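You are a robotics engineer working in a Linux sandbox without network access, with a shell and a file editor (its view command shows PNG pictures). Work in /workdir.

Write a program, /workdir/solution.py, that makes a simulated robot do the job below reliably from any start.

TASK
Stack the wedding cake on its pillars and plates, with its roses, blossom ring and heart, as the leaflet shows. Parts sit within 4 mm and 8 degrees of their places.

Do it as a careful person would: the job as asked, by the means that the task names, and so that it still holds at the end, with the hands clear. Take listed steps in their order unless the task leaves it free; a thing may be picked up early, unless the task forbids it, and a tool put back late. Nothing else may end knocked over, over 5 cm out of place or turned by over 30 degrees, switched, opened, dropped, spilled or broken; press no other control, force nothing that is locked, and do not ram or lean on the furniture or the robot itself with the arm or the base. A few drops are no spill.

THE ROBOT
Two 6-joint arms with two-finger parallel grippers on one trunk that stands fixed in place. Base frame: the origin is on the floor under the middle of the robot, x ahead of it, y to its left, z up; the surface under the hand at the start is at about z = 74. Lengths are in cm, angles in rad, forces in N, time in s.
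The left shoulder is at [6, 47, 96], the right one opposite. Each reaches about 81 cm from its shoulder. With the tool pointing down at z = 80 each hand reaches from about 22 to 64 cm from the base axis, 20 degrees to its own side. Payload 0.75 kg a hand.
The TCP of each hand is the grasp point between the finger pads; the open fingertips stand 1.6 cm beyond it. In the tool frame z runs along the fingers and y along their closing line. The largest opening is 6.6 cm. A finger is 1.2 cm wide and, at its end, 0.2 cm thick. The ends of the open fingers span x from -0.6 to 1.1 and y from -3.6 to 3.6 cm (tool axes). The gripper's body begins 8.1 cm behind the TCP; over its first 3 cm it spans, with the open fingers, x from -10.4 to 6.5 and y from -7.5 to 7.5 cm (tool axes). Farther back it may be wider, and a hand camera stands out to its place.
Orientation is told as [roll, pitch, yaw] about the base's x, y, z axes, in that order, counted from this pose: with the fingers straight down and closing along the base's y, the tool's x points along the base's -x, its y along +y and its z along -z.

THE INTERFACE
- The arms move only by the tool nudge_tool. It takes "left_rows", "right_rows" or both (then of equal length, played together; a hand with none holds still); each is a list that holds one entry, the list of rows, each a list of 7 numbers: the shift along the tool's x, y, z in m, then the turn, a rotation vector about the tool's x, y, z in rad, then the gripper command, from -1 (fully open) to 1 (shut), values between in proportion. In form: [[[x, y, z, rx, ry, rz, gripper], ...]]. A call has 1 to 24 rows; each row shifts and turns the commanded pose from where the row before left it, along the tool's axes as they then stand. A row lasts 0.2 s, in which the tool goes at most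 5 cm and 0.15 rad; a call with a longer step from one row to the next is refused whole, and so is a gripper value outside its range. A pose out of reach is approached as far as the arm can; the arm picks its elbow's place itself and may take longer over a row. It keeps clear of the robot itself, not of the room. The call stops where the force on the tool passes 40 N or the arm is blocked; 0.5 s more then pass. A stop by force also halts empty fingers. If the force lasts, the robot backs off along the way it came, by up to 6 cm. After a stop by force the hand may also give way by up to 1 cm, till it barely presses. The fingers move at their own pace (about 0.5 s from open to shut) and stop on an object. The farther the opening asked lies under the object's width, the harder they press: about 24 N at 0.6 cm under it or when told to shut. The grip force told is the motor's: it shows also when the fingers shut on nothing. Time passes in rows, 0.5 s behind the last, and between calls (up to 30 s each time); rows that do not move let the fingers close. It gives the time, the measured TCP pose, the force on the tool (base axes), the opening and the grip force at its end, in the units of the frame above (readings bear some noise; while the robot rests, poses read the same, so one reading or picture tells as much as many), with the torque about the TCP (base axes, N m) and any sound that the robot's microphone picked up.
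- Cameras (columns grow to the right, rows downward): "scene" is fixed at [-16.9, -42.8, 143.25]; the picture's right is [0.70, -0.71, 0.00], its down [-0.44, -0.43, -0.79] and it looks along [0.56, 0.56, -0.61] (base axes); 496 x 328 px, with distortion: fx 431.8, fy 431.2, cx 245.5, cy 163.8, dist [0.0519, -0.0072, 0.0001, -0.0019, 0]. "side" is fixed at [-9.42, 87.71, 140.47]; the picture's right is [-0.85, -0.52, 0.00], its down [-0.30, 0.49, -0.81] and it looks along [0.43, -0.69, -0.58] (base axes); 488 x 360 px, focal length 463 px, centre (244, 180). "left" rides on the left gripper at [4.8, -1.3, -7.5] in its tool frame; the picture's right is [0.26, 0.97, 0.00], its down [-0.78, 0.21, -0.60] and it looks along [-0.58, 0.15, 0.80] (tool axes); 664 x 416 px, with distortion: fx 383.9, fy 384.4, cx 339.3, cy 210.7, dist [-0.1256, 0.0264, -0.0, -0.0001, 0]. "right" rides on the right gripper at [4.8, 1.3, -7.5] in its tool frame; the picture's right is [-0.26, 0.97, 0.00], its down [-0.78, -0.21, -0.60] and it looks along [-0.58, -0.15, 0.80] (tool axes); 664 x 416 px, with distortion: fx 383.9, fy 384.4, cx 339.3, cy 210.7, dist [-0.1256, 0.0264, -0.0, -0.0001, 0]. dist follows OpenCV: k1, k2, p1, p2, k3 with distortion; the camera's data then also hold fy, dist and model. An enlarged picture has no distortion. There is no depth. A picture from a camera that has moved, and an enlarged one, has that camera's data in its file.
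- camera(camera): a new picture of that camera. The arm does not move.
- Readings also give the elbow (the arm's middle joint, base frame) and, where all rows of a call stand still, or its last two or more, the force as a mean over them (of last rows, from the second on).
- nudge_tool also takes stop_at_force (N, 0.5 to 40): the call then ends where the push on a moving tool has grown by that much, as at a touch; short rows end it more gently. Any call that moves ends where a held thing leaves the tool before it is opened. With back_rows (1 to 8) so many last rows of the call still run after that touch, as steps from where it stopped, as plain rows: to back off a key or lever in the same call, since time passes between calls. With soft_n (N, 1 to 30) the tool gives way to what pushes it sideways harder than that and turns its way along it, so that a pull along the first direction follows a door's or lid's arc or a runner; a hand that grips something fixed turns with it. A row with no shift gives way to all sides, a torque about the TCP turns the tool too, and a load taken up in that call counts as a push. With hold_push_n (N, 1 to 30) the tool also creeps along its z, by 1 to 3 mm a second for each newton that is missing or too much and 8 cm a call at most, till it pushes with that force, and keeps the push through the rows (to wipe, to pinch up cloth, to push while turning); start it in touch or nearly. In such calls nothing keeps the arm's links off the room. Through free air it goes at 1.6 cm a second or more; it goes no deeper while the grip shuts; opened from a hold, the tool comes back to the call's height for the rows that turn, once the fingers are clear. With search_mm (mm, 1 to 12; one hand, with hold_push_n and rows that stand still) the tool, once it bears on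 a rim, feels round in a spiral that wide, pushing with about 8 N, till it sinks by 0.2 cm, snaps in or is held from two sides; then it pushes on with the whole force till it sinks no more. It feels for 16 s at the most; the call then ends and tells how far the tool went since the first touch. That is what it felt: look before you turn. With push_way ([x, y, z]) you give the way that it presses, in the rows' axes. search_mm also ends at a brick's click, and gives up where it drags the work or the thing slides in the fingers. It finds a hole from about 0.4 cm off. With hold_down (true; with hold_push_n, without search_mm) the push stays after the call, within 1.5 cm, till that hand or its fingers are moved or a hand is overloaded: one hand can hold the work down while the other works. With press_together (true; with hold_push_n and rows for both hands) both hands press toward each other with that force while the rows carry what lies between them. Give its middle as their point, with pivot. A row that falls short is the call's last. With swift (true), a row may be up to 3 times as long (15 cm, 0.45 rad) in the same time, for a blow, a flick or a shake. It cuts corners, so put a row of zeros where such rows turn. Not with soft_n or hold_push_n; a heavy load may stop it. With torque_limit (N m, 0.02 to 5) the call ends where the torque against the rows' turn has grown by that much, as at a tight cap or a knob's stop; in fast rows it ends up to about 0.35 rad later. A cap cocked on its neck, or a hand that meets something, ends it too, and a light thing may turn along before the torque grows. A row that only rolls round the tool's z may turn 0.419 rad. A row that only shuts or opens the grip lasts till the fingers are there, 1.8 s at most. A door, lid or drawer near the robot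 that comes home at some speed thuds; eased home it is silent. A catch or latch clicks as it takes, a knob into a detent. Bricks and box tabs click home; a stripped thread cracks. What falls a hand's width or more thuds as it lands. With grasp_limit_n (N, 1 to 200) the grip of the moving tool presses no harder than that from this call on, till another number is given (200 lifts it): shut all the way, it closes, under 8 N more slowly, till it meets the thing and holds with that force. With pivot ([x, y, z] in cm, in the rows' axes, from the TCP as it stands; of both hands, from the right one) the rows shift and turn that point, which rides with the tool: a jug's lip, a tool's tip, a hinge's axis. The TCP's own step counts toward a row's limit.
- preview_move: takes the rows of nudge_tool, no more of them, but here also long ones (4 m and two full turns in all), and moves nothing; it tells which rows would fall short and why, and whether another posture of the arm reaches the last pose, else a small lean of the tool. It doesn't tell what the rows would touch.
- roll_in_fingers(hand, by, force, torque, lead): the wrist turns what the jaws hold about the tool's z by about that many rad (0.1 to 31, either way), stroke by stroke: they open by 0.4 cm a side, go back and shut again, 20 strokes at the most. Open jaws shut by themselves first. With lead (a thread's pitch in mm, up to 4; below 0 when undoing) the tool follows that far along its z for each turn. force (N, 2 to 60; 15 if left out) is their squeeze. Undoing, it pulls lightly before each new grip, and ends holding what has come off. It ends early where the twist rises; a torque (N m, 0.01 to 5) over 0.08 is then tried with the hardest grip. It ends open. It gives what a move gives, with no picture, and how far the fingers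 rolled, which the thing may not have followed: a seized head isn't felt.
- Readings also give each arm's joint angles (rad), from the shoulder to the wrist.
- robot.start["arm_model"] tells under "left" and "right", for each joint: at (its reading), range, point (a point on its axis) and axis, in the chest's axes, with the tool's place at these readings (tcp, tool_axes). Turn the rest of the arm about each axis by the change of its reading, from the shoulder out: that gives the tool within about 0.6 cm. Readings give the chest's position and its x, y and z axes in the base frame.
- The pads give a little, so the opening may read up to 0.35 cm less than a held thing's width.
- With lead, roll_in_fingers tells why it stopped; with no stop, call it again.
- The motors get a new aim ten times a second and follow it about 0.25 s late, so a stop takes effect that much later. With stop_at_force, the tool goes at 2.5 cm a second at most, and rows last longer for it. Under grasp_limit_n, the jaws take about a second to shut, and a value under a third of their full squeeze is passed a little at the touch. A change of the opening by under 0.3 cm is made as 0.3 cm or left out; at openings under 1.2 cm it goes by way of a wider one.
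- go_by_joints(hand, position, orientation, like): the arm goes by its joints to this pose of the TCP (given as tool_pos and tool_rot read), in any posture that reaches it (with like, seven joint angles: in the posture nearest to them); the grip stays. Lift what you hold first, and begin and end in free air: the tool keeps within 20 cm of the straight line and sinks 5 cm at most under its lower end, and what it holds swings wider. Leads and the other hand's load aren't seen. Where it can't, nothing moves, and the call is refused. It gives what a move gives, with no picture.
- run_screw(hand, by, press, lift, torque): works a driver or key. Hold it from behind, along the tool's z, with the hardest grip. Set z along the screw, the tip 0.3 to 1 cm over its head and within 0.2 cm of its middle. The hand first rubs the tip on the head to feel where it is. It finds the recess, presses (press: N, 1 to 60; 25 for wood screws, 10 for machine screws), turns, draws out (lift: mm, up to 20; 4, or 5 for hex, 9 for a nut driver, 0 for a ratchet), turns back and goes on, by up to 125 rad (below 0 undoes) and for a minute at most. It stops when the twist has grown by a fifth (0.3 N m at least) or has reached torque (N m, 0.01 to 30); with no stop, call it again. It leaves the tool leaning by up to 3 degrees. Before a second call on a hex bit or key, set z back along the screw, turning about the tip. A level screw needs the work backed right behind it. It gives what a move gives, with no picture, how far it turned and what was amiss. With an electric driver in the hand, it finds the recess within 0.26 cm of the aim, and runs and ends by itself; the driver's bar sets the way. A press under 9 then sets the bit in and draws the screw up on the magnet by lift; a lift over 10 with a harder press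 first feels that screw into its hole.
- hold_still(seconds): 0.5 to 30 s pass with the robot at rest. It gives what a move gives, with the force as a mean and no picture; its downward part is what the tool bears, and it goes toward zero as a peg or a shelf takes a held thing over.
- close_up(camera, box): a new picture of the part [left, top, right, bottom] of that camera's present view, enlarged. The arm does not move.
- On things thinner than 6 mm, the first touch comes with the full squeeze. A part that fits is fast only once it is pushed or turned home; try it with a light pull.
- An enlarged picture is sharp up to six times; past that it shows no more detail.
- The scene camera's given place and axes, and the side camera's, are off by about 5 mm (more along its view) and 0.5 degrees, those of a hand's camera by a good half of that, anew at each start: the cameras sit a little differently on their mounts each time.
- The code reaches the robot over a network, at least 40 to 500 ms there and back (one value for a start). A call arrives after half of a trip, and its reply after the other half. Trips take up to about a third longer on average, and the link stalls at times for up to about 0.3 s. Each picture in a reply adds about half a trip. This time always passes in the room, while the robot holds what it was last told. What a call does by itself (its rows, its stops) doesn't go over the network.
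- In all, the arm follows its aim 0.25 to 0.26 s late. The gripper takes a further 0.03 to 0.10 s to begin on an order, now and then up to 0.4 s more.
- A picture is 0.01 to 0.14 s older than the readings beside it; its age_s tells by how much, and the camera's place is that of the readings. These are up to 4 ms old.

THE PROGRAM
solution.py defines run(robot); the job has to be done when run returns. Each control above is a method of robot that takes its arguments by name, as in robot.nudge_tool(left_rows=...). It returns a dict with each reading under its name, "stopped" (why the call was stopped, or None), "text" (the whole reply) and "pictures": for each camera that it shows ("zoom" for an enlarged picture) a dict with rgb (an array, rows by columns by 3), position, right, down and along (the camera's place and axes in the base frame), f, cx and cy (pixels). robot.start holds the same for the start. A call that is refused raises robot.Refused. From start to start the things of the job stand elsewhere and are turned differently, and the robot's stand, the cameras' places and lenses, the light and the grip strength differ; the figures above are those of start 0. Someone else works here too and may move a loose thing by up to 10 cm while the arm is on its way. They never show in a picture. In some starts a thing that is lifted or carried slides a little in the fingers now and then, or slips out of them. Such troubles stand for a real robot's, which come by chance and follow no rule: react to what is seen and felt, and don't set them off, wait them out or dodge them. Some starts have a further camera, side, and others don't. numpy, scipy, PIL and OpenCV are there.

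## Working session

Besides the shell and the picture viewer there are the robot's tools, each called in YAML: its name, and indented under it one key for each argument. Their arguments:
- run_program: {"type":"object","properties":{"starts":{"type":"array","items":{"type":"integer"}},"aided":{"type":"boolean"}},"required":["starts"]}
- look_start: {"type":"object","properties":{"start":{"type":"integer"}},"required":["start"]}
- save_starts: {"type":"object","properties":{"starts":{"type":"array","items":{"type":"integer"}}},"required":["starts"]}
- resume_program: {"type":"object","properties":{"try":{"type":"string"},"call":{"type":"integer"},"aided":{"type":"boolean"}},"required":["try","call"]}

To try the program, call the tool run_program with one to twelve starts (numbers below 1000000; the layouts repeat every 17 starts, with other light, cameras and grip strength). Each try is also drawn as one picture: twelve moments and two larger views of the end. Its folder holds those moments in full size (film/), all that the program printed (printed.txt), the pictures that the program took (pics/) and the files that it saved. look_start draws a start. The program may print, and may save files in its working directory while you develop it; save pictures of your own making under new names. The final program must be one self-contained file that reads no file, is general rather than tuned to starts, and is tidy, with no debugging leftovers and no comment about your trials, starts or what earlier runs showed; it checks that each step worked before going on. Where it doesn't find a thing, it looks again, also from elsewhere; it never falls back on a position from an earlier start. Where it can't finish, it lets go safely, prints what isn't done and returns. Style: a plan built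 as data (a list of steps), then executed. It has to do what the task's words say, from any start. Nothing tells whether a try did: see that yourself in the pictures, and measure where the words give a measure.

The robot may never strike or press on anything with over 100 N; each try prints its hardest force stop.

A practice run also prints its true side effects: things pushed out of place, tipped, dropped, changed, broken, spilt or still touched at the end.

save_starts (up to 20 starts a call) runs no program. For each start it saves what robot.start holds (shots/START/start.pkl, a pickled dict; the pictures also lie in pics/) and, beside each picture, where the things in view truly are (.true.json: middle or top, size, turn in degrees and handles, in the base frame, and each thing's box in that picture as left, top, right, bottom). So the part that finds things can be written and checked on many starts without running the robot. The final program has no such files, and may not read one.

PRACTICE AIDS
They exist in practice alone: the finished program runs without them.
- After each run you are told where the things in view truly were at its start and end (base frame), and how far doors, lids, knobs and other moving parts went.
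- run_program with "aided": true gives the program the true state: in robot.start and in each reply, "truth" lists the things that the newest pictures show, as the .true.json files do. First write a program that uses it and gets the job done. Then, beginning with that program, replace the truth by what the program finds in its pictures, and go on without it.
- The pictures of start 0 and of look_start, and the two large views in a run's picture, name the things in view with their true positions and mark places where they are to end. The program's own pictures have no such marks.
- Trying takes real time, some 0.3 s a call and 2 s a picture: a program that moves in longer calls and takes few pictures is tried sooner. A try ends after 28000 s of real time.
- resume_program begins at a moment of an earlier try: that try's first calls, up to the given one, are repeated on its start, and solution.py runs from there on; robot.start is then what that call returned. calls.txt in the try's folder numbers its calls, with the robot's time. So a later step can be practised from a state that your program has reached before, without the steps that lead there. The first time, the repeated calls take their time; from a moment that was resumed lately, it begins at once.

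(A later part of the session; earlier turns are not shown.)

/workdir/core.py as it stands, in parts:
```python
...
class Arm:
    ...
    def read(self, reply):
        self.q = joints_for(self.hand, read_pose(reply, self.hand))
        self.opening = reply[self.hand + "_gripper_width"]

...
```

View /workdir/view/a.png

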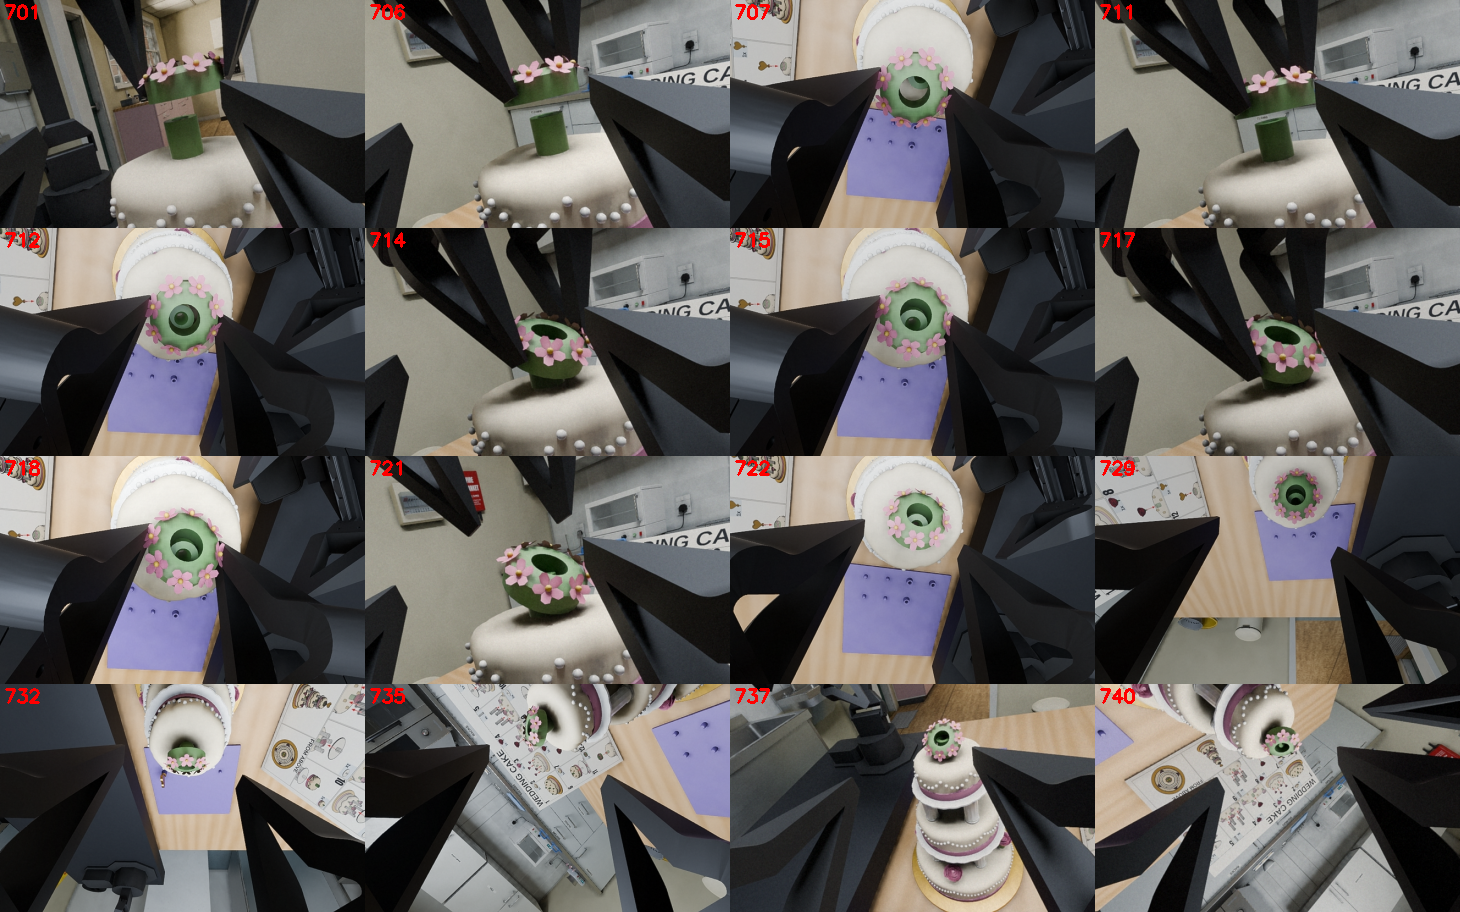

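```bash
cd /workdir && cat t60.py; python - <<'E'
import glob,re
for f in sorted(glob.glob('runs/0[12][0-9]_*/notes.txt')):
    N=open(f).read().split('\n');kind=None
    for i,l in enumerate(N):
        if 'PICK' in l: kind=l.split()[2]
        if 'regain' in l and 'observe' in N[i+1] and l.split()[0]==N[i+1].split()[0] and kind in('ring','pink','red','heart'):
            c=l.split()[0];fits=[x for x in N[i-4:i] if x.split()[0]==c and 'fit#' in x]
            if len(fits)<3: continue
            g=lambda x:' '.join(re.findall(r'\w+ \d\.\d\d/\d+',x)[-2:])
            nxt=next((x for x in N[i+2:] if 'JAM' in x or 'CHECK' in x or 'TROUBLE' in x),'')
            print(f[5:-10],c,kind,fits[0].split()[1],g(fits[0]),'>',g(fits[-1]),l[l.index(']')+1:].strip(),'|',N[i+1].split()[2],nxt[:24])
E
```

```text
from dl import *
ims=[]
for a in sys.argv[1:]:
    path,ks=a.split(':');L=load(path)[0]
    for k in map(int,ks.split(',')):
        im=np.array(Image.open(picfile(path,L,k)).convert('RGB'));im=(255*(im/255)**0.6).astype(np.uint8)
        ims.append(cv2.putText(cv2.resize(im,(498,312),interpolation=cv2.INTER_AREA),path[-2:]+':'+str(k),(4,18),0,0.6,(255,0,0),2))
grid(ims,cols=3)
018_start10 88 pink fit#4 bot 0.58/41 pin 0.49/5 > bot 0.59/41 pin 0.49/5 [-1.    2.82  1.12] | 0.49 92   CHECK True 0.39 [ 0
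018_start10 116 pink fit#12 bot 0.63/38 pin 0.50/5 > bot 0.63/38 pin 0.48/5 [-0.09  0.65  0.13] | 0.48 120   CHECK True 0.40 [-
018_start10 146 pink fit#20 bot 0.62/44 pin 0.39/6 > bot 0.62/44 pin 0.41/6 [ 0.96 -0.55 -1.16] | 0.41 150   CHECK True 0.27 [ 
018_start10 188 pink fit#30 bot 0.57/41 pin 0.47/5 > bot 0.57/41 pin 0.48/5 [-0.1   1.94 -0.37] | 0.48 192   CHECK True 0.45 [-
018_start10 225 red fit#39 bot 0.56/42 red 0.24/5 > bot 0.57/41 red 0.41/5 [  0.24 -10.19   0.28] | 0.41 226   JAM
018_start10 262 red fit#48 bot 0.54/44 red 0.30/6 > bot 0.53/43 red 0.37/9 [  2.15 -16.85  -1.07] | 0.37 263   JAM
018_start4 90 pink fit#4 bot 0.64/57 pin 0.44/6 > bot 0.64/57 pin 0.44/6 [-0.22 -2.    0.34] | 0.44 94   CHECK True 0.37 [ 0
018_start4 163 pink fit#21 bot 0.58/47 pin 0.43/4 > bot 0.58/47 pin 0.45/5 [-1.49 -2.07  0.99] | 0.45 167   CHECK True 0.34 [ 
018_start4 198 pink fit#29 bot 0.63/68 pin 0.46/8 > bot 0.63/68 pin 0.42/7 [ 0.06 -4.43  0.02] | 0.42 202   CHECK True 0.45 [ 
018_start5 146 pink fit#14 bot 0.60/50 pin 0.36/6 > bot 0.60/49 pin 0.42/6 [-1.18 -7.51  0.79] | 0.42 147   JAM
018_start5 170 pink fit#21 bot 0.57/50 pin 0.37/6 > bot 0.57/50 pin 0.40/6 [-3.05 -2.19  2.54] | 0.40 174   CHECK True 0.41 [ 
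018_start5 233 pink fit#37 bot 0.60/37 pin 0.38/6 > bot 0.60/37 pin 0.41/6 [ 1.38  0.08 -1.02] | 0.41 237   CHECK True 0.41 [-
018_start5 349 red fit#62 bot 0.64/48 red 0.34/9 > bot 0.63/44 red 0.40/10 [ -1.15 -15.62   0.63] | 0.40 350   JAM
018_start5 393 red fit#73 bot 0.54/48 red 0.34/6 > bot 0.52/47 red 0.43/10 [ -3.13 -15.18   1.77] | 0.43 394   JAM
018_start7 107 pink fit#4 bot 0.53/19 pin 0.46/5 > bot 0.53/17 pin 0.48/5 [-1.59 -3.75  1.31] | 0.48 111   CHECK True 0.43 [ 
018_start7 181 pink fit#19 bot 0.57/42 pin 0.37/6 > bot 0.56/42 pin 0.39/6 [-1.67 -0.51  1.46] | 0.39 185   CHECK True 0.35 [-
018_start7 501 red fit#81 mid 0.73/37 red 0.32/3 > mid 0.72/38 red 0.41/4 [ -0.68 -14.33   0.61] | 0.41 502   JAM
018_start7 517 red fit#87 mid 0.71/39 red 0.41/5 > mid 0.72/39 red 0.37/4 [-0.05 11.37  0.  ] | 0.37 518   JAM
018_start7 533 red fit#93 mid 0.72/39 red 0.33/5 > mid 0.73/38 red 0.37/3 [ 0.53 -9.33 -0.09] | 0.37 534   JAM
018_start7 552 red fit#99 mid 0.74/39 red 0.39/5 > mid 0.74/40 red 0.39/5 [-1.59 12.65  2.58] | 0.39 553   JAM
019_start1 97 pink fit#4 bot 0.57/33 pin 0.47/5 > bot 0.58/32 pin 0.45/5 [ 0.65  0.29 -0.6 ] | 0.47 101   CHECK True 0.35 [-
019_start1 154 pink fit#18 bot 0.54/40 pin 0.46/5 > bot 0.54/40 pin 0.46/5 [ 1.14  0.47 -1.43] | 0.46 158   CHECK True 0.42 [-
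019_start1 224 red fit#33 bot 0.62/45 red 0.22/3 > bot 0.61/46 red 0.37/4 [-1.51 -5.57  1.8 ] | 0.22 228   CHECK True 0.24 [ 
019_start1 466 red fit#84 mid 0.71/35 red 0.35/7 > mid 0.71/35 red 0.40/7 [ 2.9   4.89 -2.94] | 0.35 470   CHECK True 0.26 [ 
019_start10 134 pink fit#11 bot 0.47/39 pin 0.38/5 > bot 0.46/39 pin 0.39/6 [-0.24 -1.3   0.18] | 0.38 138   CHECK True 0.31 [-
019_start10 163 pink fit#19 bot 0.56/42 pin 0.49/5 > bot 0.56/41 pin 0.51/5 [0.08 1.89 0.24] | 0.49 167   CHECK True 0.35 [-
019_start10 200 pink fit#29 bot 0.63/49 pin 0.40/5 > bot 0.61/52 pin 0.46/7 [-0.54  5.42  1.46] | 0.40 204   CHECK True 0.32 [-
019_start10 233 red fit#37 bot 0.57/42 red 0.33/6 > bot 0.56/42 red 0.39/10 [  2.76 -17.15  -1.55] | 0.33 237   CHECK True 0.29 [ 
019_start10 487 red fit#87 mid 0.73/44 red 0.35/5 > mid 0.73/44 red 0.41/5 [  1.4  -12.63  -0.53] | 0.35 491   CHECK True 0.26 [-
019_start2 98 pink fit#4 bot 0.54/43 pin 0.45/5 > bot 0.55/42 pin 0.40/5 [-1.18 -2.59  1.02] | 0.45 102   CHECK True 0.35 [ 
019_start2 184 pink fit#24 bot 0.54/33 pin 0.39/4 > bot 0.54/33 pin 0.44/3 [-0.36  1.8   0.75] | 0.39 188   CHECK True 0.40 [ 
019_start2 214 red fit#32 bot 0.52/52 red 0.40/6 > bot 0.54/49 red 0.41/5 [  0.59 -13.51  -0.3 ] | 0.40 218   CHECK True 0.29 [ 
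019_start3 94 pink fit#4 bot 0.54/28 pin 0.51/5 > bot 0.55/28 pin 0.50/5 [ 0.46 -1.28 -0.57] | 0.51 98   CHECK True 0.41 [ 0
019_start3 119 pink fit#12 bot 0.61/37 pin 0.45/4 > bot 0.61/37 pin 0.45/3 [-0.38 -7.37 -0.01] | 0.45 123   CHECK True 0.40 [-
019_start3 152 pink fit#20 bot 0.58/44 pin 0.46/5 > bot 0.57/44 pin 0.42/4 [-0.3  -2.58  0.17] | 0.46 156   CHECK True 0.34 [ 
019_start3 185 pink fit#29 bot 0.68/48 pin 0.31/4 > bot 0.68/48 pin 0.31/5 [ 1.61 -8.95 -1.52] | 0.31 189   CHECK True 0.29 [-
019_start3 223 red fit#38 bot 0.53/59 red 0.31/5 > bot 0.54/59 red 0.36/5 [-0.03 -7.34  0.05] | 0.31 227   CHECK True 0.24 [ 
019_start3 458 red fit#87 mid 0.72/39 red 0.37/4 > mid 0.72/39 red 0.52/3 [ 0.23 -8.53 -0.17] | 0.37 462   CHECK True 0.38 [ 
019_start4 97 pink fit#4 bot 0.68/57 pin 0.49/6 > bot 0.68/57 pin 0.47/5 [-0.63  0.29  0.45] | 0.49 101   CHECK True 0.39 [-
019_start4 123 pink fit#12 bot 0.64/33 pin 0.49/5 > bot 0.65/32 pin 0.48/4 [-0.98 -3.89  0.26] | 0.49 127   CHECK True 0.37 [-
019_start4 152 pink fit#20 bot 0.56/45 pin 0.38/4 > bot 0.56/46 pin 0.42/5 [-0.12 -1.84  0.09] | 0.38 156   CHECK True 0.31 [ 
019_start4 183 pink fit#28 bot 0.61/52 pin 0.43/5 > bot 0.60/51 pin 0.43/4 [-0.15 -1.96 -0.24] | 0.43 187   CHECK True 0.40 [ 
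019_start4 211 red fit#36 bot 0.56/40 red 0.33/6 > bot 0.57/39 red 0.38/4 [-0.93 -6.36  0.39] | 0.33 215   CHECK True 0.33 [ 
019_start4 464 red fit#84 mid 0.75/40 red 0.16/5 > mid 0.75/39 red 0.38/9 [ -1.98 -29.4    0.59] | 0.16 468   CHECK True 0.23 [-
019_start5 97 pink fit#4 bot 0.58/32 pin 0.53/5 > bot 0.58/32 pin 0.55/5 [ 0.78 -4.66 -0.72] | 0.53 101   CHECK True 0.45 [-
019_start5 130 pink fit#12 bot 0.58/43 pin 0.47/5 > bot 0.58/43 pin 0.47/5 [ 0.22 -0.05 -0.17] | 0.47 134   CHECK True 0.37 [-
019_start5 186 pink fit#26 bot 0.52/30 pin 0.50/5 > bot 0.52/30 pin 0.49/5 [ 0.3  -3.18 -1.53] | 0.50 190   CHECK True 0.45 [-
019_start5 213 red fit#34 bot 0.54/51 red 0.22/3 > bot 0.56/49 red 0.46/6 [  0.62 -13.62  -0.03] | 0.22 217   CHECK True 0.39 [ 
019_start5 451 red fit#83 mid 0.70/38 red 0.32/4 > mid 0.72/38 red 0.48/4 [ -0.32 -10.96   0.13] | 0.32 455   CHECK True 0.39 [-
019_start7 194 pink fit#15 bot 0.62/30 pin 0.42/5 > bot 0.63/30 pin 0.44/5 [-0.94  0.1   0.83] | 0.42 198   CHECK True 0.38 [ 
019_start7 225 pink fit#23 bot 0.52/43 pin 0.43/5 > bot 0.54/41 pin 0.43/3 [-0.54 -5.41  0.23] | 0.43 229   CHECK True 0.40 [-
019_start7 258 pink fit#31 bot 0.55/49 pin 0.49/5 > bot 0.56/49 pin 0.48/6 [-0.47 -1.51 -0.31] | 0.49 262   CHECK True 0.49 [-
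019_start7 289 red fit#39 bot 0.62/52 red 0.23/3 > bot 0.63/51 red 0.35/3 [ 0.98  4.14 -2.12] | 0.23 293   CHECK True 0.32 [-
019_start7 520 red fit#87 mid 0.72/40 red 0.39/4 > mid 0.72/40 red 0.38/4 [ 0.43  9.11 -0.1 ] | 0.39 524   CHECK True 0.43 [-
019_start9 97 pink fit#4 bot 0.61/39 pin 0.50/5 > bot 0.60/39 pin 0.52/5 [-0.57  7.98  0.8 ] | 0.50 101   CHECK True 0.51 [-
019_start9 124 pink fit#12 bot 0.53/31 pin 0.53/5 > bot 0.53/30 pin 0.53/5 [ 0.09  2.41 -0.55] | 0.53 128   CHECK True 0.49 [ 
019_start9 153 pink fit#20 bot 0.56/27 pin 0.48/6 > bot 0.56/27 pin 0.50/6 [ 0.   -1.99  0.01] | 0.48 157   CHECK True 0.49 [ 
019_start9 188 pink fit#28 bot 0.47/32 pin 0.45/4 > bot 0.47/33 pin 0.47/4 [ 2.6   0.42 -2.57] | 0.45 192   CHECK True 0.43 [ 
019_start9 216 red fit#36 bot 0.64/50 red 0.29/3 > bot 0.64/50 red 0.47/4 [ 0.09 -8.64  0.07] | 0.29 220   CHECK True 0.40 [ 
019_start9 439 red fit#81 mid 0.72/33 red 0.41/5 > mid 0.70/35 red 0.42/6 [ 1.37  4.   -1.24] | 0.41 443   CHECK True 0.41 [-
020_start18 115 pink fit#4 bot 0.59/25 pin 0.54/5 > bot 0.59/25 pin 0.54/5 [-0.78  0.5   0.79] | 0.54 119   CHECK True 0.43 [ 
020_start18 144 pink fit#12 bot 0.51/31 pin 0.41/5 > bot 0.52/30 pin 0.48/5 [0.1  0.39 0.15] | 0.41 148   CHECK True 0.38 [ 
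020_start18 168 pink fit#20 bot 0.51/37 pin 0.50/4 > bot 0.52/38 pin 0.53/5 [ 1.98 -0.42 -1.7 ] | 0.50 172   CHECK True 0.48 [-
020_start18 239 red fit#34 bot 0.61/47 red 0.37/5 > bot 0.62/46 red 0.44/4 [-0.24  9.12 -0.38] | 0.37 243   CHECK True 0.35 [ 
020_start18 459 red fit#81 mid 0.70/29 red 0.37/6 > mid 0.71/29 red 0.53/4 [ -0.53 -10.37   0.84] | 0.53 460   JAM
020_start25 95 pink fit#4 bot 0.58/40 pin 0.43/5 > bot 0.59/40 pin 0.43/4 [-1.   -1.82  0.8 ] | 0.43 99   CHECK True 0.35 [ 1
020_start25 154 pink fit#18 bot 0.62/60 pin 0.40/3 > bot 0.62/60 pin 0.43/4 [ 0.13  1.21 -0.33] | 0.40 158   CHECK True 0.45 [-
020_start25 187 pink fit#26 bot 0.56/24 pin 0.46/6 > bot 0.55/24 pin 0.48/6 [-1.4  -4.98  1.13] | 0.46 191   CHECK True 0.38 [-
020_start25 219 red fit#34 bot 0.52/46 red 0.39/6 > bot 0.50/47 red 0.40/5 [ 0.29 11.39 -0.51] | 0.39 223   CHECK True 0.35 [ 
020_start25 435 red fit#79 mid 0.72/35 red 0.29/3 > mid 0.73/35 red 0.33/5 [-0.42 -6.84  0.29] | 0.29 439   CHECK True 0.28 [-
020_start27 100 pink fit#4 bot 0.55/39 pin 0.41/5 > bot 0.55/39 pin 0.41/5 [-0.26 -0.15  0.51] | 0.41 104   CHECK True 0.37 [ 
020_start27 161 pink fit#18 bot 0.46/32 pin 0.46/5 > bot 0.46/32 pin 0.39/5 [ 0.02  2.05 -0.29] | 0.46 165   CHECK True 0.30 [ 
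020_start27 228 red fit#33 bot 0.57/43 red 0.31/3 > bot 0.58/42 red 0.44/4 [ 0.56 -8.02 -0.34] | 0.31 232   CHECK True 0.38 [-
020_start27 471 red fit#79 mid 0.76/35 red 0.32/7 > mid 0.73/34 red 0.36/9 [ 0.48 25.92 -0.45] | 0.32 478   CHECK True 0.38 [-
020_start27 723 ring fit#129 top 0.62/13 rin 0.45/10 > top 0.57/14 rin 0.54/5 [-0.09 -1.15  0.2 ] | 0.45 727   CHECK True 0.57 [ 
020_start28 136 pink fit#10 bot 0.52/39 pin 0.37/5 > bot 0.53/39 pin 0.41/5 [ 0.37 -3.96 -0.62] | 0.37 140   CHECK True 0.30 [-
020_start28 266 red fit#33 bot 0.55/48 red 0.31/6 > bot 0.55/45 red 0.37/8 [ -0.43 -11.34  -0.14] | 0.31 273   CHECK True 0.36 [ 
020_start28 484 red fit#81 mid 0.77/32 red 0.39/3 > mid 0.76/33 red 0.45/4 [-0.96 -5.02  0.84] | 0.39 488   CHECK True 0.37 [-
020_start29 157 pink fit#17 bot 0.63/48 pin 0.38/5 > bot 0.62/48 pin 0.36/5 [-0.06  1.37 -0.26] | 0.38 161   CHECK True 0.39 [ 
020_start29 220 red fit#31 bot 0.64/39 red 0.27/3 > bot 0.64/40 red 0.40/4 [-0.98 10.75  1.69] | 0.27 224   CHECK True 0.29 [ 
020_start29 450 red fit#78 mid 0.76/28 red 0.38/6 > mid 0.75/28 red 0.47/5 [  0.09 -10.57   0.53] | 0.38 454   CHECK True 0.34 [ 
020_start30 95 pink fit#4 bot 0.59/62 pin 0.32/5 > bot 0.60/61 pin 0.29/5 [-0.29 -0.19  0.19] | 0.32 99   CHECK True 0.36 [ 0
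020_start30 181 pink fit#24 bot 0.60/31 pin 0.37/5 > bot 0.60/31 pin 0.48/5 [-1.21 -3.78  1.05] | 0.37 185   CHECK True 0.42 [ 
020_start30 207 red fit#32 bot 0.50/49 red 0.28/3 > bot 0.49/50 red 0.37/4 [ 1.15  7.55 -1.42] | 0.28 211   CHECK True 0.34 [ 
020_start30 442 red fit#78 mid 0.76/26 red 0.25/3 > mid 0.73/28 red 0.38/5 [-0.16 10.68  0.09] | 0.25 446   CHECK True 0.37 [-
020_start31 100 pink fit#4 bot 0.55/53 pin 0.51/5 > bot 0.55/53 pin 0.52/5 [-0.65 -0.98  0.98] | 0.51 104   CHECK True 0.30 [ 
020_start31 159 pink fit#18 bot 0.62/38 pin 0.47/5 > bot 0.62/38 pin 0.48/4 [-0.27 -2.36  0.2 ] | 0.47 163   CHECK True 0.42 [ 
020_start31 232 red fit#33 bot 0.69/45 red 0.39/6 > bot 0.69/45 red 0.32/4 [ 0.04 -3.2  -0.16] | 0.39 236   CHECK True 0.29 [-
020_start31 471 red fit#81 mid 0.75/34 red 0.37/3 > mid 0.74/34 red 0.43/4 [ 0.09  9.5  -0.07] | 0.37 475   CHECK True 0.36 [ 
020_start32 95 pink fit#4 bot 0.59/30 pin 0.45/5 > bot 0.59/29 pin 0.45/4 [ 0.86 -1.18 -0.49] | 0.45 99   CHECK True 0.44 [-0
020_start32 121 pink fit#12 bot 0.55/31 pin 0.45/4 > bot 0.55/31 pin 0.44/4 [ 0.13 -3.11 -0.22] | 0.45 125   CHECK True 0.43 [ 
020_start32 202 red fit#32 bot 0.53/43 red 0.26/3 > bot 0.54/43 red 0.42/4 [ 0.7  -6.4  -0.75] | 0.26 206   CHECK True 0.31 [ 
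020_start32 467 red fit#82 mid 0.73/33 red 0.31/3 > mid 0.74/33 red 0.41/4 [-0.86  8.03  1.13] | 0.31 471   CHECK True 0.34 [-
020_start32 728 ring fit#136 top 0.54/18 rin 0.40/12 > top 0.51/18 rin 0.48/11 [ 1.07 -5.53  1.23] | 0.40 732   CHECK True 0.66 [-
020_start33 123 pink fit#6 bot 0.54/31 pin 0.54/5 > bot 0.55/31 pin 0.54/5 [ 0.51 -0.85 -0.59] | 0.54 127   CHECK True 0.47 [ 
020_start33 152 pink fit#14 bot 0.64/33 pin 0.43/5 > bot 0.66/32 pin 0.43/5 [-0.05 -0.16  0.21] | 0.43 156   CHECK True 0.41 [ 
020_start33 184 pink fit#22 bot 0.54/31 pin 0.48/5 > bot 0.55/31 pin 0.44/4 [ 0.25 -2.58  0.26] | 0.48 188   CHECK True 0.34 [-
020_start33 221 pink fit#30 bot 0.64/60 pin 0.42/5 > bot 0.64/60 pin 0.40/4 [-0.01 -0.61 -0.2 ] | 0.42 225   CHECK True 0.44 [-
020_start33 254 red fit#38 bot 0.61/46 red 0.20/3 > bot 0.61/46 red 0.39/4 [ 0.48 -4.88 -0.27] | 0.20 258   CHECK True 0.38 [ 
020_start33 481 red fit#84 mid 0.74/34 red 0.46/6 > mid 0.74/34 red 0.47/6 [ 0.08 -1.59  0.19] | 0.46 485   CHECK True 0.41 [ 
022_start34 105 pink fit#5 bot 0.59/29 pin 0.48/6 > bot 0.58/29 pin 0.51/7 [ 4.07 -0.01 -3.61] | 0.48 109   CHECK True 0.47 [-
022_start34 130 pink fit#13 bot 0.52/34 pin 0.47/5 > bot 0.52/33 pin 0.53/5 [ 0.66 -0.53 -0.11] | 0.47 134   CHECK True 0.47 [-
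022_start34 226 pink fit#29 bot 0.65/59 pin 0.38/4 > bot 0.64/59 pin 0.35/3 [ 0.52  1.72 -1.16] | 0.38 230   CHECK True 0.50 [ 
022_start34 495 red fit#84 mid 0.74/35 red 0.45/6 > mid 0.75/35 red 0.48/7 [ 2.91 -0.48 -2.79] | 0.45 499   CHECK True 0.32 [-
022_start35 95 pink fit#4 bot 0.56/34 pin 0.47/5 > bot 0.56/34 pin 0.49/5 [ 0.78 -0.12 -0.88] | 0.47 99   CHECK True 0.43 [-0
022_start35 123 pink fit#12 bot 0.53/38 pin 0.35/4 > bot 0.53/37 pin 0.35/4 [ 0.19 -0.35 -0.54] | 0.35 127   CHECK True 0.41 [ 
022_start35 179 pink fit#26 bot 0.54/38 pin 0.39/5 > bot 0.54/38 pin 0.45/6 [ 3.41 -3.02 -2.94] | 0.39 183   CHECK True 0.38 [ 
022_start35 213 red fit#34 bot 0.61/51 red 0.33/6 > bot 0.59/49 red 0.36/10 [ -2.69 -14.15   2.96] | 0.33 217   CHECK True 0.25 [ 
022_start35 430 red fit#80 mid 0.75/35 red 0.41/6 > mid 0.75/35 red 0.52/8 [ 3.51 -0.22 -3.42] | 0.41 434   CHECK True 0.34 [-
022_start36 97 pink fit#4 bot 0.58/49 pin 0.45/6 > bot 0.57/49 pin 0.44/6 [-0.27 -1.24  0.56] | 0.45 101   CHECK True 0.39 [ 
022_start36 195 pink fit#26 bot 0.67/50 pin 0.50/4 > bot 0.67/50 pin 0.49/4 [-0.05  0.51 -0.28] | 0.50 199   CHECK True 0.44 [-
022_start36 224 red fit#34 bot 0.51/48 red 0.38/3 > bot 0.51/49 red 0.46/4 [ 0.65  7.64 -1.26] | 0.38 228   CHECK True 0.34 [ 
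022_start36 733 ring fit#140 top 0.47/10 rin 0.57/21 > top 0.40/12 rin 0.67/14 [ 1.25 -6.26  0.11] | 0.67 737   JAM
022_start36 736 ring fit#143 top 0.61/17 rin 0.32/14 > top 0.57/20 rin 0.42/10 [ -1.78 -20.88  -1.26] | 0.32 737   JAM
022_start37 97 pink fit#4 bot 0.54/29 pin 0.54/5 > bot 0.54/29 pin 0.54/5 [ 0.01 -0.14 -0.47] | 0.54 101   CHECK True 0.50 [-
022_start37 132 pink fit#12 bot 0.55/44 pin 0.46/5 > bot 0.54/44 pin 0.48/5 [-2.75 -3.5   2.09] | 0.46 136   CHECK True 0.37 [ 
022_start37 495 red fit#81 mid 0.73/29 red 0.43/6 > mid 0.73/29 red 0.53/5 [-1.14 -7.05  1.42] | 0.53 499   CHECK False 0.52 [
< truncated lines 126-243 >
...17 221   CHECK True 0.23 [-
026_start63 437 red fit#82 mid 0.72/26 red 0.36/6 > mid 0.72/25 red 0.34/6 [-1.48 10.37  1.73] | 0.36 441   CHECK True 0.40 [ 
026_start64 98 pink fit#4 bot 0.55/41 pin 0.39/6 > bot 0.55/41 pin 0.45/6 [-2.01 -5.96  1.56] | 0.39 102   CHECK True 0.36 [ 
026_start64 139 pink fit#13 bot 0.53/20 pin 0.47/5 > bot 0.52/20 pin 0.48/5 [ 0.28 -3.33 -0.28] | 0.47 143   CHECK True 0.48 [ 
026_start64 168 pink fit#21 bot 0.62/37 pin 0.50/4 > bot 0.62/38 pin 0.53/4 [-1.13 -2.3   1.28] | 0.50 172   CHECK True 0.38 [-
026_start64 199 pink fit#29 bot 0.62/32 pin 0.44/5 > bot 0.62/32 pin 0.44/5 [ 0.03 -1.3   0.09] | 0.44 203   CHECK True 0.44 [ 
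026_start64 226 red fit#37 bot 0.51/48 red 0.38/5 > bot 0.52/46 red 0.44/6 [  0.14 -15.05   0.27] | 0.38 230   CHECK True 0.33 [-
026_start64 475 red fit#88 mid 0.76/26 red 0.36/5 > mid 0.74/27 red 0.38/5 [-1.51 10.73  2.08] | 0.36 479   CHECK True 0.38 [-
026_start64 707 ring fit#137 top 0.62/13 > top 0.63/13 [-0.26 -0.39  0.94] | 0.34 711   CHECK True 0.37 [ 
026_start65 100 pink fit#4 bot 0.53/57 pin 0.46/5 > bot 0.53/57 pin 0.48/5 [-0.43 -1.93  0.21] | 0.46 104   CHECK True 0.37 [-
026_start65 141 pink fit#13 bot 0.53/34 pin 0.54/6 > bot 0.53/34 pin 0.53/6 [-0.35  2.87  0.38] | 0.54 145   CHECK True 0.48 [ 
026_start65 206 pink fit#27 bot 0.61/41 pin 0.45/4 > bot 0.61/41 pin 0.39/3 [-0.3   0.17 -0.03] | 0.45 210   CHECK True 0.39 [-
026_start65 237 red fit#35 bot 0.60/50 red 0.45/6 > bot 0.61/49 red 0.45/6 [ 1.29 -8.18 -1.42] | 0.45 241   CHECK True 0.34 [ 
026_start65 495 red fit#84 mid 0.70/35 red 0.40/7 > mid 0.72/34 red 0.51/9 [ 3.37 -2.21 -2.96] | 0.40 502   CHECK True 0.35 [-
026_start65 498 red fit#87 mid 0.75/30 red 0.21/3 > mid 0.75/30 red 0.39/5 [ 1.7   6.77 -2.14] | 0.21 502   CHECK True 0.35 [-
026_start65 827 ring fit#147 top 0.64/19 > top 0.67/17 rin 0.43/4 [ 3.26  0.03 -2.76] | 0.23 831   CHECK True 0.44 [-
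026_start66 161 pink fit#16 bot 0.59/36 pin 0.48/6 > bot 0.58/35 pin 0.41/5 [ 0.79 -9.57 -0.41] | 0.48 165   CHECK True 0.39 [-
026_start66 221 red fit#30 bot 0.52/50 red 0.30/3 > bot 0.52/50 red 0.44/4 [ 0.26 -3.85 -0.17] | 0.30 225   CHECK True 0.37 [ 
026_start66 432 red fit#75 mid 0.75/31 red 0.36/6 > mid 0.74/31 red 0.39/6 [ 1.52  8.6  -1.71] | 0.36 436   CHECK True 0.33 [-
026_start66 672 ring fit#124 top 0.65/19 > top 0.66/17 [ 1.87 -3.45 -0.5 ] | 0.03 676   CHECK True 0.47 [-
026_start67 105 pink fit#4 bot 0.59/32 pin 0.53/5 > bot 0.59/32 pin 0.55/5 [ 0.54  0.14 -0.68] | 0.53 109   CHECK True 0.43 [ 
026_start67 136 pink fit#12 bot 0.55/40 pin 0.44/6 > bot 0.55/39 pin 0.43/4 [-0.23 -2.23  0.19] | 0.44 140   CHECK True 0.44 [ 
026_start67 230 red fit#33 bot 0.53/47 red 0.25/4 > bot 0.54/46 red 0.37/3 [-1.27 -9.63  1.04] | 0.25 234   CHECK True 0.33 [-
026_start67 447 red fit#78 mid 0.74/33 red 0.27/3 > mid 0.74/33 red 0.39/4 [ 0.26 13.01 -0.61] | 0.27 451   CHECK True 0.34 [ 
026_start67 684 ring fit#126 top 0.63/18 rin 0.32/4 > top 0.64/17 rin 0.30/4 [-0.15  2.46  0.52] | 0.32 688   CHECK True 0.37 [-
026_start68 95 pink fit#4 bot 0.61/28 pin 0.54/5 > bot 0.61/28 pin 0.55/5 [ 0.57  0.92 -0.79] | 0.54 99   CHECK True 0.46 [ 0
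026_start68 150 pink fit#18 bot 0.62/58 pin 0.49/5 > bot 0.62/58 pin 0.42/4 [-0.39 -2.21  0.2 ] | 0.49 154   CHECK True 0.39 [-
026_start68 181 pink fit#26 bot 0.58/42 pin 0.40/5 > bot 0.56/43 pin 0.39/8 [ 2.37 13.97 -2.83] | 0.40 185   CHECK True 0.31 [-
026_start68 211 red fit#34 bot 0.62/48 red 0.45/6 > bot 0.63/48 red 0.43/6 [ 1.6   0.39 -2.04] | 0.45 215   CHECK True 0.31 [ 
026_start68 437 red fit#79 mid 0.77/33 red 0.34/4 > mid 0.76/33 red 0.45/5 [-1.32 -8.68  1.52] | 0.34 441   CHECK True 0.37 [-
026_start68 676 ring fit#128 top 0.48/13 rin 0.39/4 > top 0.25/9 rin 0.47/17 [ 1.39 14.86  0.29] | 0.39 683   CHECK True 0.39 [-
026_start68 679 ring fit#131 sma 0.52/4 top 0.57/20 > top 0.57/19 rin 0.37/4 [ 0.5   2.31 -0.1 ] | 0.10 683   CHECK True 0.39 [-
026_start69 102 pink fit#4 bot 0.56/33 pin 0.50/6 > bot 0.56/33 pin 0.45/6 [ 1.3   2.22 -1.43] | 0.50 106   CHECK True 0.47 [ 
026_start69 129 pink fit#12 bot 0.59/36 pin 0.49/5 > bot 0.58/35 pin 0.53/5 [-0.01 -3.26  0.24] | 0.49 133   CHECK True 0.36 [-
026_start69 226 red fit#32 bot 0.64/42 red 0.37/3 > bot 0.64/42 red 0.46/4 [-0.12 -1.45  0.1 ] | 0.37 230   CHECK True 0.31 [ 
026_start69 456 red fit#80 mid 0.71/34 red 0.43/7 > mid 0.71/33 red 0.48/8 [ 2.48  5.83 -2.42] | 0.43 460   CHECK True 0.33 [-
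026_start70 99 pink fit#4 bot 0.51/40 pin 0.46/6 > bot 0.52/40 pin 0.49/6 [-2.25 -7.45  1.43] | 0.46 103   CHECK True 0.36 [ 
026_start70 135 pink fit#13 bot 0.65/42 pin 0.45/6 > bot 0.64/42 pin 0.46/6 [ 1.73 -3.89 -1.63] | 0.45 139   CHECK True 0.38 [-
026_start70 163 pink fit#21 bot 0.61/29 pin 0.39/5 > bot 0.62/29 pin 0.38/5 [-0.66  2.06  1.01] | 0.39 167   CHECK True 0.44 [ 
026_start70 229 red fit#35 bot 0.53/51 red 0.39/6 > bot 0.52/52 red 0.44/8 [ 0.26 12.14 -0.22] | 0.39 233   CHECK True 0.35 [-
026_start70 454 red fit#81 mid 0.73/28 red 0.36/3 > mid 0.73/28 red 0.46/4 [-0.24 -8.2   0.52] | 0.36 458   CHECK True 0.39 [-
026_start71 137 pink fit#4 bot 0.58/33 pin 0.47/4 > bot 0.59/33 pin 0.44/3 [ 0.97 -1.24 -0.61] | 0.47 141   CHECK True 0.47 [ 
026_start71 171 pink fit#12 bot 0.50/40 pin 0.40/5 > bot 0.50/36 pin 0.43/6 [ -0.63 -19.28   0.29] | 0.40 175   CHECK True 0.36 [-
026_start71 202 pink fit#20 bot 0.61/36 pin 0.45/4 > bot 0.61/37 pin 0.46/4 [ 1.33 -1.1  -0.69] | 0.45 206   CHECK True 0.33 [-
026_start71 230 pink fit#28 bot 0.63/50 pin 0.47/4 > bot 0.62/50 pin 0.46/4 [-0.03 -2.02  0.17] | 0.47 234   CHECK True 0.40 [-
026_start71 262 red fit#36 bot 0.54/48 red 0.25/5 > bot 0.53/47 red 0.34/5 [ 0.36 10.75 -0.41] | 0.25 266   CHECK True 0.31 [-
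026_start71 729 ring fit#129 top 0.57/11 rin 0.46/4 > top 0.58/11 rin 0.50/4 [ 0.21 -2.96 -0.16] | 0.46 736   CHECK True 0.52 [ 
026_start76 96 pink fit#4 bot 0.61/39 pin 0.45/5 > bot 0.61/40 pin 0.50/5 [-1.31 -0.19  0.62] | 0.45 100   CHECK True 0.37 [ 
026_start76 157 pink fit#18 bot 0.55/56 pin 0.43/4 > bot 0.55/57 pin 0.45/3 [ 0.6  -7.55 -0.44] | 0.43 161   CHECK True 0.40 [-
026_start76 185 pink fit#26 bot 0.51/29 pin 0.38/6 > bot 0.51/29 pin 0.38/5 [ 0.13 -4.05 -0.21] | 0.38 189   CHECK True 0.28 [ 
026_start76 215 red fit#34 bot 0.56/44 red 0.39/6 > bot 0.56/44 red 0.41/6 [ 0.87 -5.04 -1.22] | 0.39 222   CHECK True 0.36 [ 
026_start76 468 red fit#87 mid 0.73/31 red 0.28/6 > mid 0.73/32 red 0.34/7 [-1.02 -7.8   0.7 ] | 0.28 472   CHECK True 0.36 [ 
026_start76 739 ring fit#138 top 0.64/16 rin 0.52/4 > top 0.65/16 rin 0.49/4 [0.05 0.52 0.38] | 0.52 743   CHECK True 0.56 [ 
027_start63 96 pink fit#4 bot 0.59/34 pin 0.54/5 > bot 0.58/34 pin 0.37/3 [ 0.17 -3.73  0.32] | 0.54 100   CHECK True 0.47 [-
027_start63 123 pink fit#12 bot 0.52/36 pin 0.43/6 > bot 0.51/34 pin 0.50/5 [ 1.85  0.17 -1.56] | 0.43 127   CHECK True 0.38 [ 
027_start63 154 pink fit#20 bot 0.61/46 pin 0.43/5 > bot 0.61/48 pin 0.50/6 [ 1.4   5.51 -1.56] | 0.43 158   CHECK True 0.45 [ 
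027_start63 185 pink fit#28 bot 0.52/36 pin 0.47/6 > bot 0.53/36 pin 0.52/4 [ 0.6  -7.05 -0.67] | 0.47 189   CHECK True 0.44 [-
027_start63 220 red fit#37 bot 0.55/49 red 0.17/3 > bot 0.54/50 red 0.39/8 [  1.58 -13.13  -3.15] | 0.17 224   CHECK True 0.24 [ 
027_start63 440 red fit#83 mid 0.67/28 red 0.43/6 > mid 0.67/28 red 0.43/6 [-0.09 -1.39  0.16] | 0.43 444   CHECK True 0.30 [-
027_start72 170 pink fit#16 bot 0.63/31 pin 0.39/4 > bot 0.63/31 pin 0.51/3 [-0.93 -8.29  0.05] | 0.39 174   CHECK True 0.34 [-
027_start72 200 pink fit#24 bot 0.51/43 pin 0.43/5 > bot 0.52/43 pin 0.34/4 [-0.55 -3.91  0.53] | 0.43 204   CHECK True 0.28 [ 
027_start72 233 red fit#32 bot 0.54/43 red 0.17/3 > bot 0.55/43 red 0.43/5 [ 0.88 -7.13 -0.34] | 0.17 237   CHECK True 0.37 [-
027_start72 457 red fit#77 mid 0.72/35 red 0.33/6 > mid 0.71/35 red 0.34/6 [-0.41  0.46  0.22] | 0.33 461   CHECK True 0.27 [-
027_start72 693 ring fit#123 sma 0.47/3 rin 0.49/4 > top 0.49/11 rin 0.48/4 [ 0.03  1.29 -1.9 ] | 0.49 700   CHECK True 0.44 [-
027_start72 696 ring fit#126 top 0.59/18 rin 0.37/4 > top 0.54/11 rin 0.48/8 [-1.7  26.1   0.99] | 0.37 700   CHECK True 0.44 [-
027_start73 100 pink fit#4 bot 0.55/28 pin 0.53/5 > bot 0.54/27 pin 0.49/5 [ 0.08 -1.59 -0.11] | 0.53 104   CHECK True 0.48 [ 
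027_start73 152 pink fit#18 bot 0.63/33 pin 0.40/6 > bot 0.63/33 pin 0.46/5 [ 0.31 -7.48 -0.17] | 0.40 156   CHECK True 0.40 [-
027_start73 214 red fit#32 bot 0.53/52 red 0.33/6 > bot 0.54/50 red 0.39/5 [ -0.02 -10.58  -0.23] | 0.33 218   CHECK True 0.30 [ 
027_start73 435 red fit#80 mid 0.74/31 red 0.39/3 > mid 0.74/31 red 0.50/4 [-0.67 -4.64  0.65] | 0.39 439   CHECK True 0.43 [ 
027_start74 123 pink fit#10 bot 0.69/35 pin 0.47/5 > bot 0.68/35 pin 0.49/5 [ 0.88 -3.19 -0.41] | 0.47 127   CHECK True 0.40 [ 
027_start74 155 pink fit#18 bot 0.54/41 pin 0.39/6 > bot 0.54/40 pin 0.37/4 [ -0.25 -12.61   0.55] | 0.39 159   CHECK True 0.37 [ 
027_start74 219 red fit#32 bot 0.56/49 red 0.23/4 > bot 0.55/51 red 0.43/6 [ 1.26 10.58 -1.29] | 0.23 223   CHECK True 0.37 [-
027_start74 460 red fit#81 mid 0.74/31 red 0.42/6 > mid 0.74/30 red 0.39/5 [  0.11 -11.05  -0.28] | 0.42 464   CHECK True 0.32 [-
027_start75 94 pink fit#4 bot 0.52/28 pin 0.43/5 > bot 0.53/28 pin 0.43/5 [ 0.61 -0.19 -0.55] | 0.43 98   CHECK True 0.43 [-0
027_start75 126 pink fit#12 bot 0.57/43 pin 0.39/6 > bot 0.56/43 pin 0.41/6 [-0.56  0.48  0.79] | 0.39 130   CHECK True 0.31 [ 
027_start75 160 pink fit#20 bot 0.50/29 pin 0.45/5 > bot 0.49/28 pin 0.49/5 [ 0.46 -0.01 -0.29] | 0.45 164   CHECK True 0.37 [ 
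027_start75 217 red fit#34 bot 0.48/44 red 0.26/3 > bot 0.50/43 red 0.43/5 [-0.41 -6.86  0.51] | 0.26 221   CHECK True 0.39 [-
027_start75 450 red fit#83 mid 0.73/35 red 0.42/6 > mid 0.69/37 red 0.35/12 [ 2.12 26.22 -2.72] | 0.42 454   CHECK True 0.40 [ 
027_start75 678 ring fit#130 top 0.58/10 rin 0.48/4 > top 0.52/9 rin 0.52/4 [-0.77 -2.84 -1.44] | 0.48 685   CHECK True 0.42 [ 
027_start75 681 ring fit#133 top 0.67/17 rin 0.23/4 > top 0.68/17 [ -0.14 -10.79  -0.02] | 0.23 685   CHECK True 0.42 [ 
027_start77 162 pink fit#16 bot 0.58/35 pin 0.49/5 > bot 0.57/35 pin 0.54/5 [-0.03  7.32  0.08] | 0.49 166   CHECK True 0.52 [-
027_start77 189 pink fit#24 bot 0.57/32 pin 0.34/3 > bot 0.56/32 [ 0.88 -7.16 -0.33] | 0.34 193   CHECK True 0.40 [ 
027_start77 734 ring fit#128 top 0.44/9 rin 0.54/4 > top 0.44/9 rin 0.54/4 [0.54 0.97 0.47] | 0.54 741   CHECK True 0.43 [ 
027_start78 108 pink fit#4 bot 0.56/35 pin 0.57/5 > bot 0.56/35 pin 0.52/4 [-0.52 -2.54  0.44] | 0.57 112   CHECK True 0.47 [ 
027_start78 198 pink fit#24 bot 0.62/64 pin 0.46/4 > bot 0.62/64 pin 0.48/4 [0.05 0.95 0.05] | 0.46 202   CHECK True 0.50 [ 
027_start78 226 red fit#32 bot 0.60/47 red 0.34/6 > bot 0.61/46 red 0.44/5 [-1.68 -8.08  1.3 ] | 0.34 230   CHECK True 0.40 [ 
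027_start78 431 red fit#77 mid 0.72/32 red 0.45/7 > mid 0.72/32 red 0.52/9 [ 3.67 -2.38 -3.31] | 0.45 435   CHECK True 0.40 [-
027_start78 674 ring fit#125 top 0.60/19 rin 0.37/4 > top 0.61/19 rin 0.40/4 [ 2.    1.73 -0.32] | 0.37 678   CHECK True 0.50 [ 
027_start79 183 pink fit#4 bot 0.57/39 pin 0.50/6 > bot 0.58/39 pin 0.47/5 [ 2.55 -6.64 -1.68] | 0.50 187   CHECK True 0.42 [-
027_start79 218 pink fit#12 bot 0.55/38 pin 0.33/5 > bot 0.54/38 pin 0.41/4 [-2.28 -6.53  2.31] | 0.33 222   CHECK True 0.32 [ 
027_start79 250 pink fit#20 bot 0.62/50 pin 0.40/5 > bot 0.62/50 pin 0.40/6 [ 0.55  2.37 -0.59] | 0.40 254   CHECK True 0.40 [ 
027_start79 310 red fit#34 bot 0.61/44 red 0.37/6 > bot 0.57/45 red 0.45/9 [-3.03 34.89  5.77] | 0.37 314   CHECK True 0.41 [ 
027_start79 547 red fit#84 mid 0.71/37 red 0.46/8 > mid 0.71/38 red 0.47/7 [ 4.15 -2.56 -2.81] | 0.46 554   CHECK True 0.42 [ 
027_start80 100 pink fit#4 bot 0.63/49 pin 0.44/5 > bot 0.63/50 pin 0.45/5 [ 0.52 -1.26 -0.85] | 0.44 104   CHECK True 0.44 [ 
027_start80 153 pink fit#18 bot 0.65/49 pin 0.46/5 > bot 0.66/49 pin 0.45/5 [-0.32  0.09  0.09] | 0.46 157   CHECK True 0.41 [ 
027_start80 180 pink fit#26 bot 0.64/73 pin 0.40/5 > bot 0.64/73 pin 0.41/5 [ 2.36  1.15 -1.75] | 0.40 184   CHECK True 0.43 [ 
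027_start80 212 red fit#34 bot 0.60/53 red 0.38/6 > bot 0.60/53 red 0.46/6 [-0.62  4.44  1.02] | 0.38 216   CHECK True 0.28 [ 
027_start80 432 red fit#80 mid 0.75/31 red 0.34/3 > mid 0.75/31 red 0.42/5 [ 0.52 -9.97 -0.08] | 0.34 436   CHECK True 0.41 [ 
027_start80 716 ring fit#129 top 0.34/13 rin 0.19/3 > top 0.43/11 rin 0.66/7 [ -1.36 -32.11  -1.05] | 0.19 723 TROUBLE a part (ring
027_start80 2232 ring fit#184 top 0.57/16 rin 0.40/4 > sma 0.56/3 top 0.57/16 [ 1.33 -5.1  -0.18] | 0.40 2236   CHECK True 0.47 [
027_start81 93 pink fit#4 bot 0.53/41 pin 0.41/5 > bot 0.53/41 pin 0.45/6 [-1.3  -4.53  0.8 ] | 0.41 97   CHECK True 0.35 [ 0
027_start81 155 pink fit#18 bot 0.64/32 pin 0.44/5 > bot 0.64/31 pin 0.42/5 [-0.52 -1.89  0.19] | 0.44 159   CHECK True 0.42 [ 
027_start81 187 pink fit#26 bot 0.65/42 pin 0.48/5 > bot 0.66/41 pin 0.52/5 [ 0.36 -2.11  0.06] | 0.48 191   CHECK True 0.37 [ 
027_start81 218 red fit#34 bot 0.45/43 red 0.41/4 > bot 0.46/42 red 0.45/4 [ 0.15 -4.23 -0.15] | 0.41 222   CHECK True 0.30 [ 
027_start81 461 red fit#82 mid 0.75/32 red 0.34/6 > mid 0.74/33 red 0.44/5 [ -1.18 -10.34   0.69] | 0.34 465   CHECK True 0.27 [-
027_start81 707 ring fit#131 top 0.50/9 rin 0.59/4 > top 0.50/9 rin 0.57/4 [-0.07 -0.02  0.26] | 0.59 714   CHECK True 0.47 [-
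027_start82 99 pink fit#4 bot 0.57/56 pin 0.49/6 > bot 0.57/57 pin 0.50/6 [-1.12 -0.3   1.02] | 0.49 103   CHECK True 0.38 [-
027_start82 130 pink fit#12 bot 0.57/34 pin 0.46/6 > bot 0.57/34 pin 0.55/5 [-0.43 -0.11  0.44] | 0.46 134   CHECK True 0.42 [ 
027_start82 159 pink fit#20 bot 0.62/39 pin 0.34/6 > bot 0.64/38 pin 0.32/5 [-1.05  5.75  0.96] | 0.34 163   CHECK True 0.41 [ 
027_start82 190 pink fit#28 bot 0.61/41 pin 0.53/5 > bot 0.60/42 pin 0.53/6 [-0.34  0.94  0.26] | 0.53 194   CHECK True 0.46 [-
027_start82 220 red fit#36 bot 0.64/51 red 0.28/3 > bot 0.64/51 red 0.40/5 [-0.94 -0.65  1.15] | 0.28 224   CHECK True 0.31 [ 
027_start82 435 red fit#81 mid 0.74/37 red 0.51/8 > mid 0.74/36 red 0.38/6 [-0.01 -6.92  0.04] | 0.51 442   CHECK False 0.38 [
027_start83 106 pink fit#5 bot 0.61/35 pin 0.48/4 > bot 0.61/35 pin 0.48/4 [-0.07 -1.38  0.43] | 0.48 110   CHECK True 0.42 [ 
027_start83 137 pink fit#13 bot 0.61/53 pin 0.36/5 > bot 0.62/53 pin 0.38/4 [-2.23 -5.98  2.21] | 0.36 141   CHECK True 0.34 [ 
027_start83 169 pink fit#21 bot 0.68/41 pin 0.48/5 > bot 0.68/41 pin 0.48/5 [-0.1  -2.47  0.18] | 0.48 173   CHECK True 0.47 [-
027_start83 202 pink fit#29 bot 0.63/29 pin 0.42/5 > bot 0.63/29 pin 0.40/5 [ 2.12  0.17 -1.06] | 0.42 206   CHECK True 0.41 [-
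027_start83 231 red fit#37 bot 0.51/41 red 0.22/3 > bot 0.51/39 red 0.35/4 [  0.9  -12.78  -1.01] | 0.22 235   CHECK True 0.25 [ 
027_start83 460 red fit#84 mid 0.72/30 red 0.37/6 > mid 0.71/31 red 0.45/5 [-0.22  9.28 -0.17] | 0.37 464   CHECK True 0.30 [-
```

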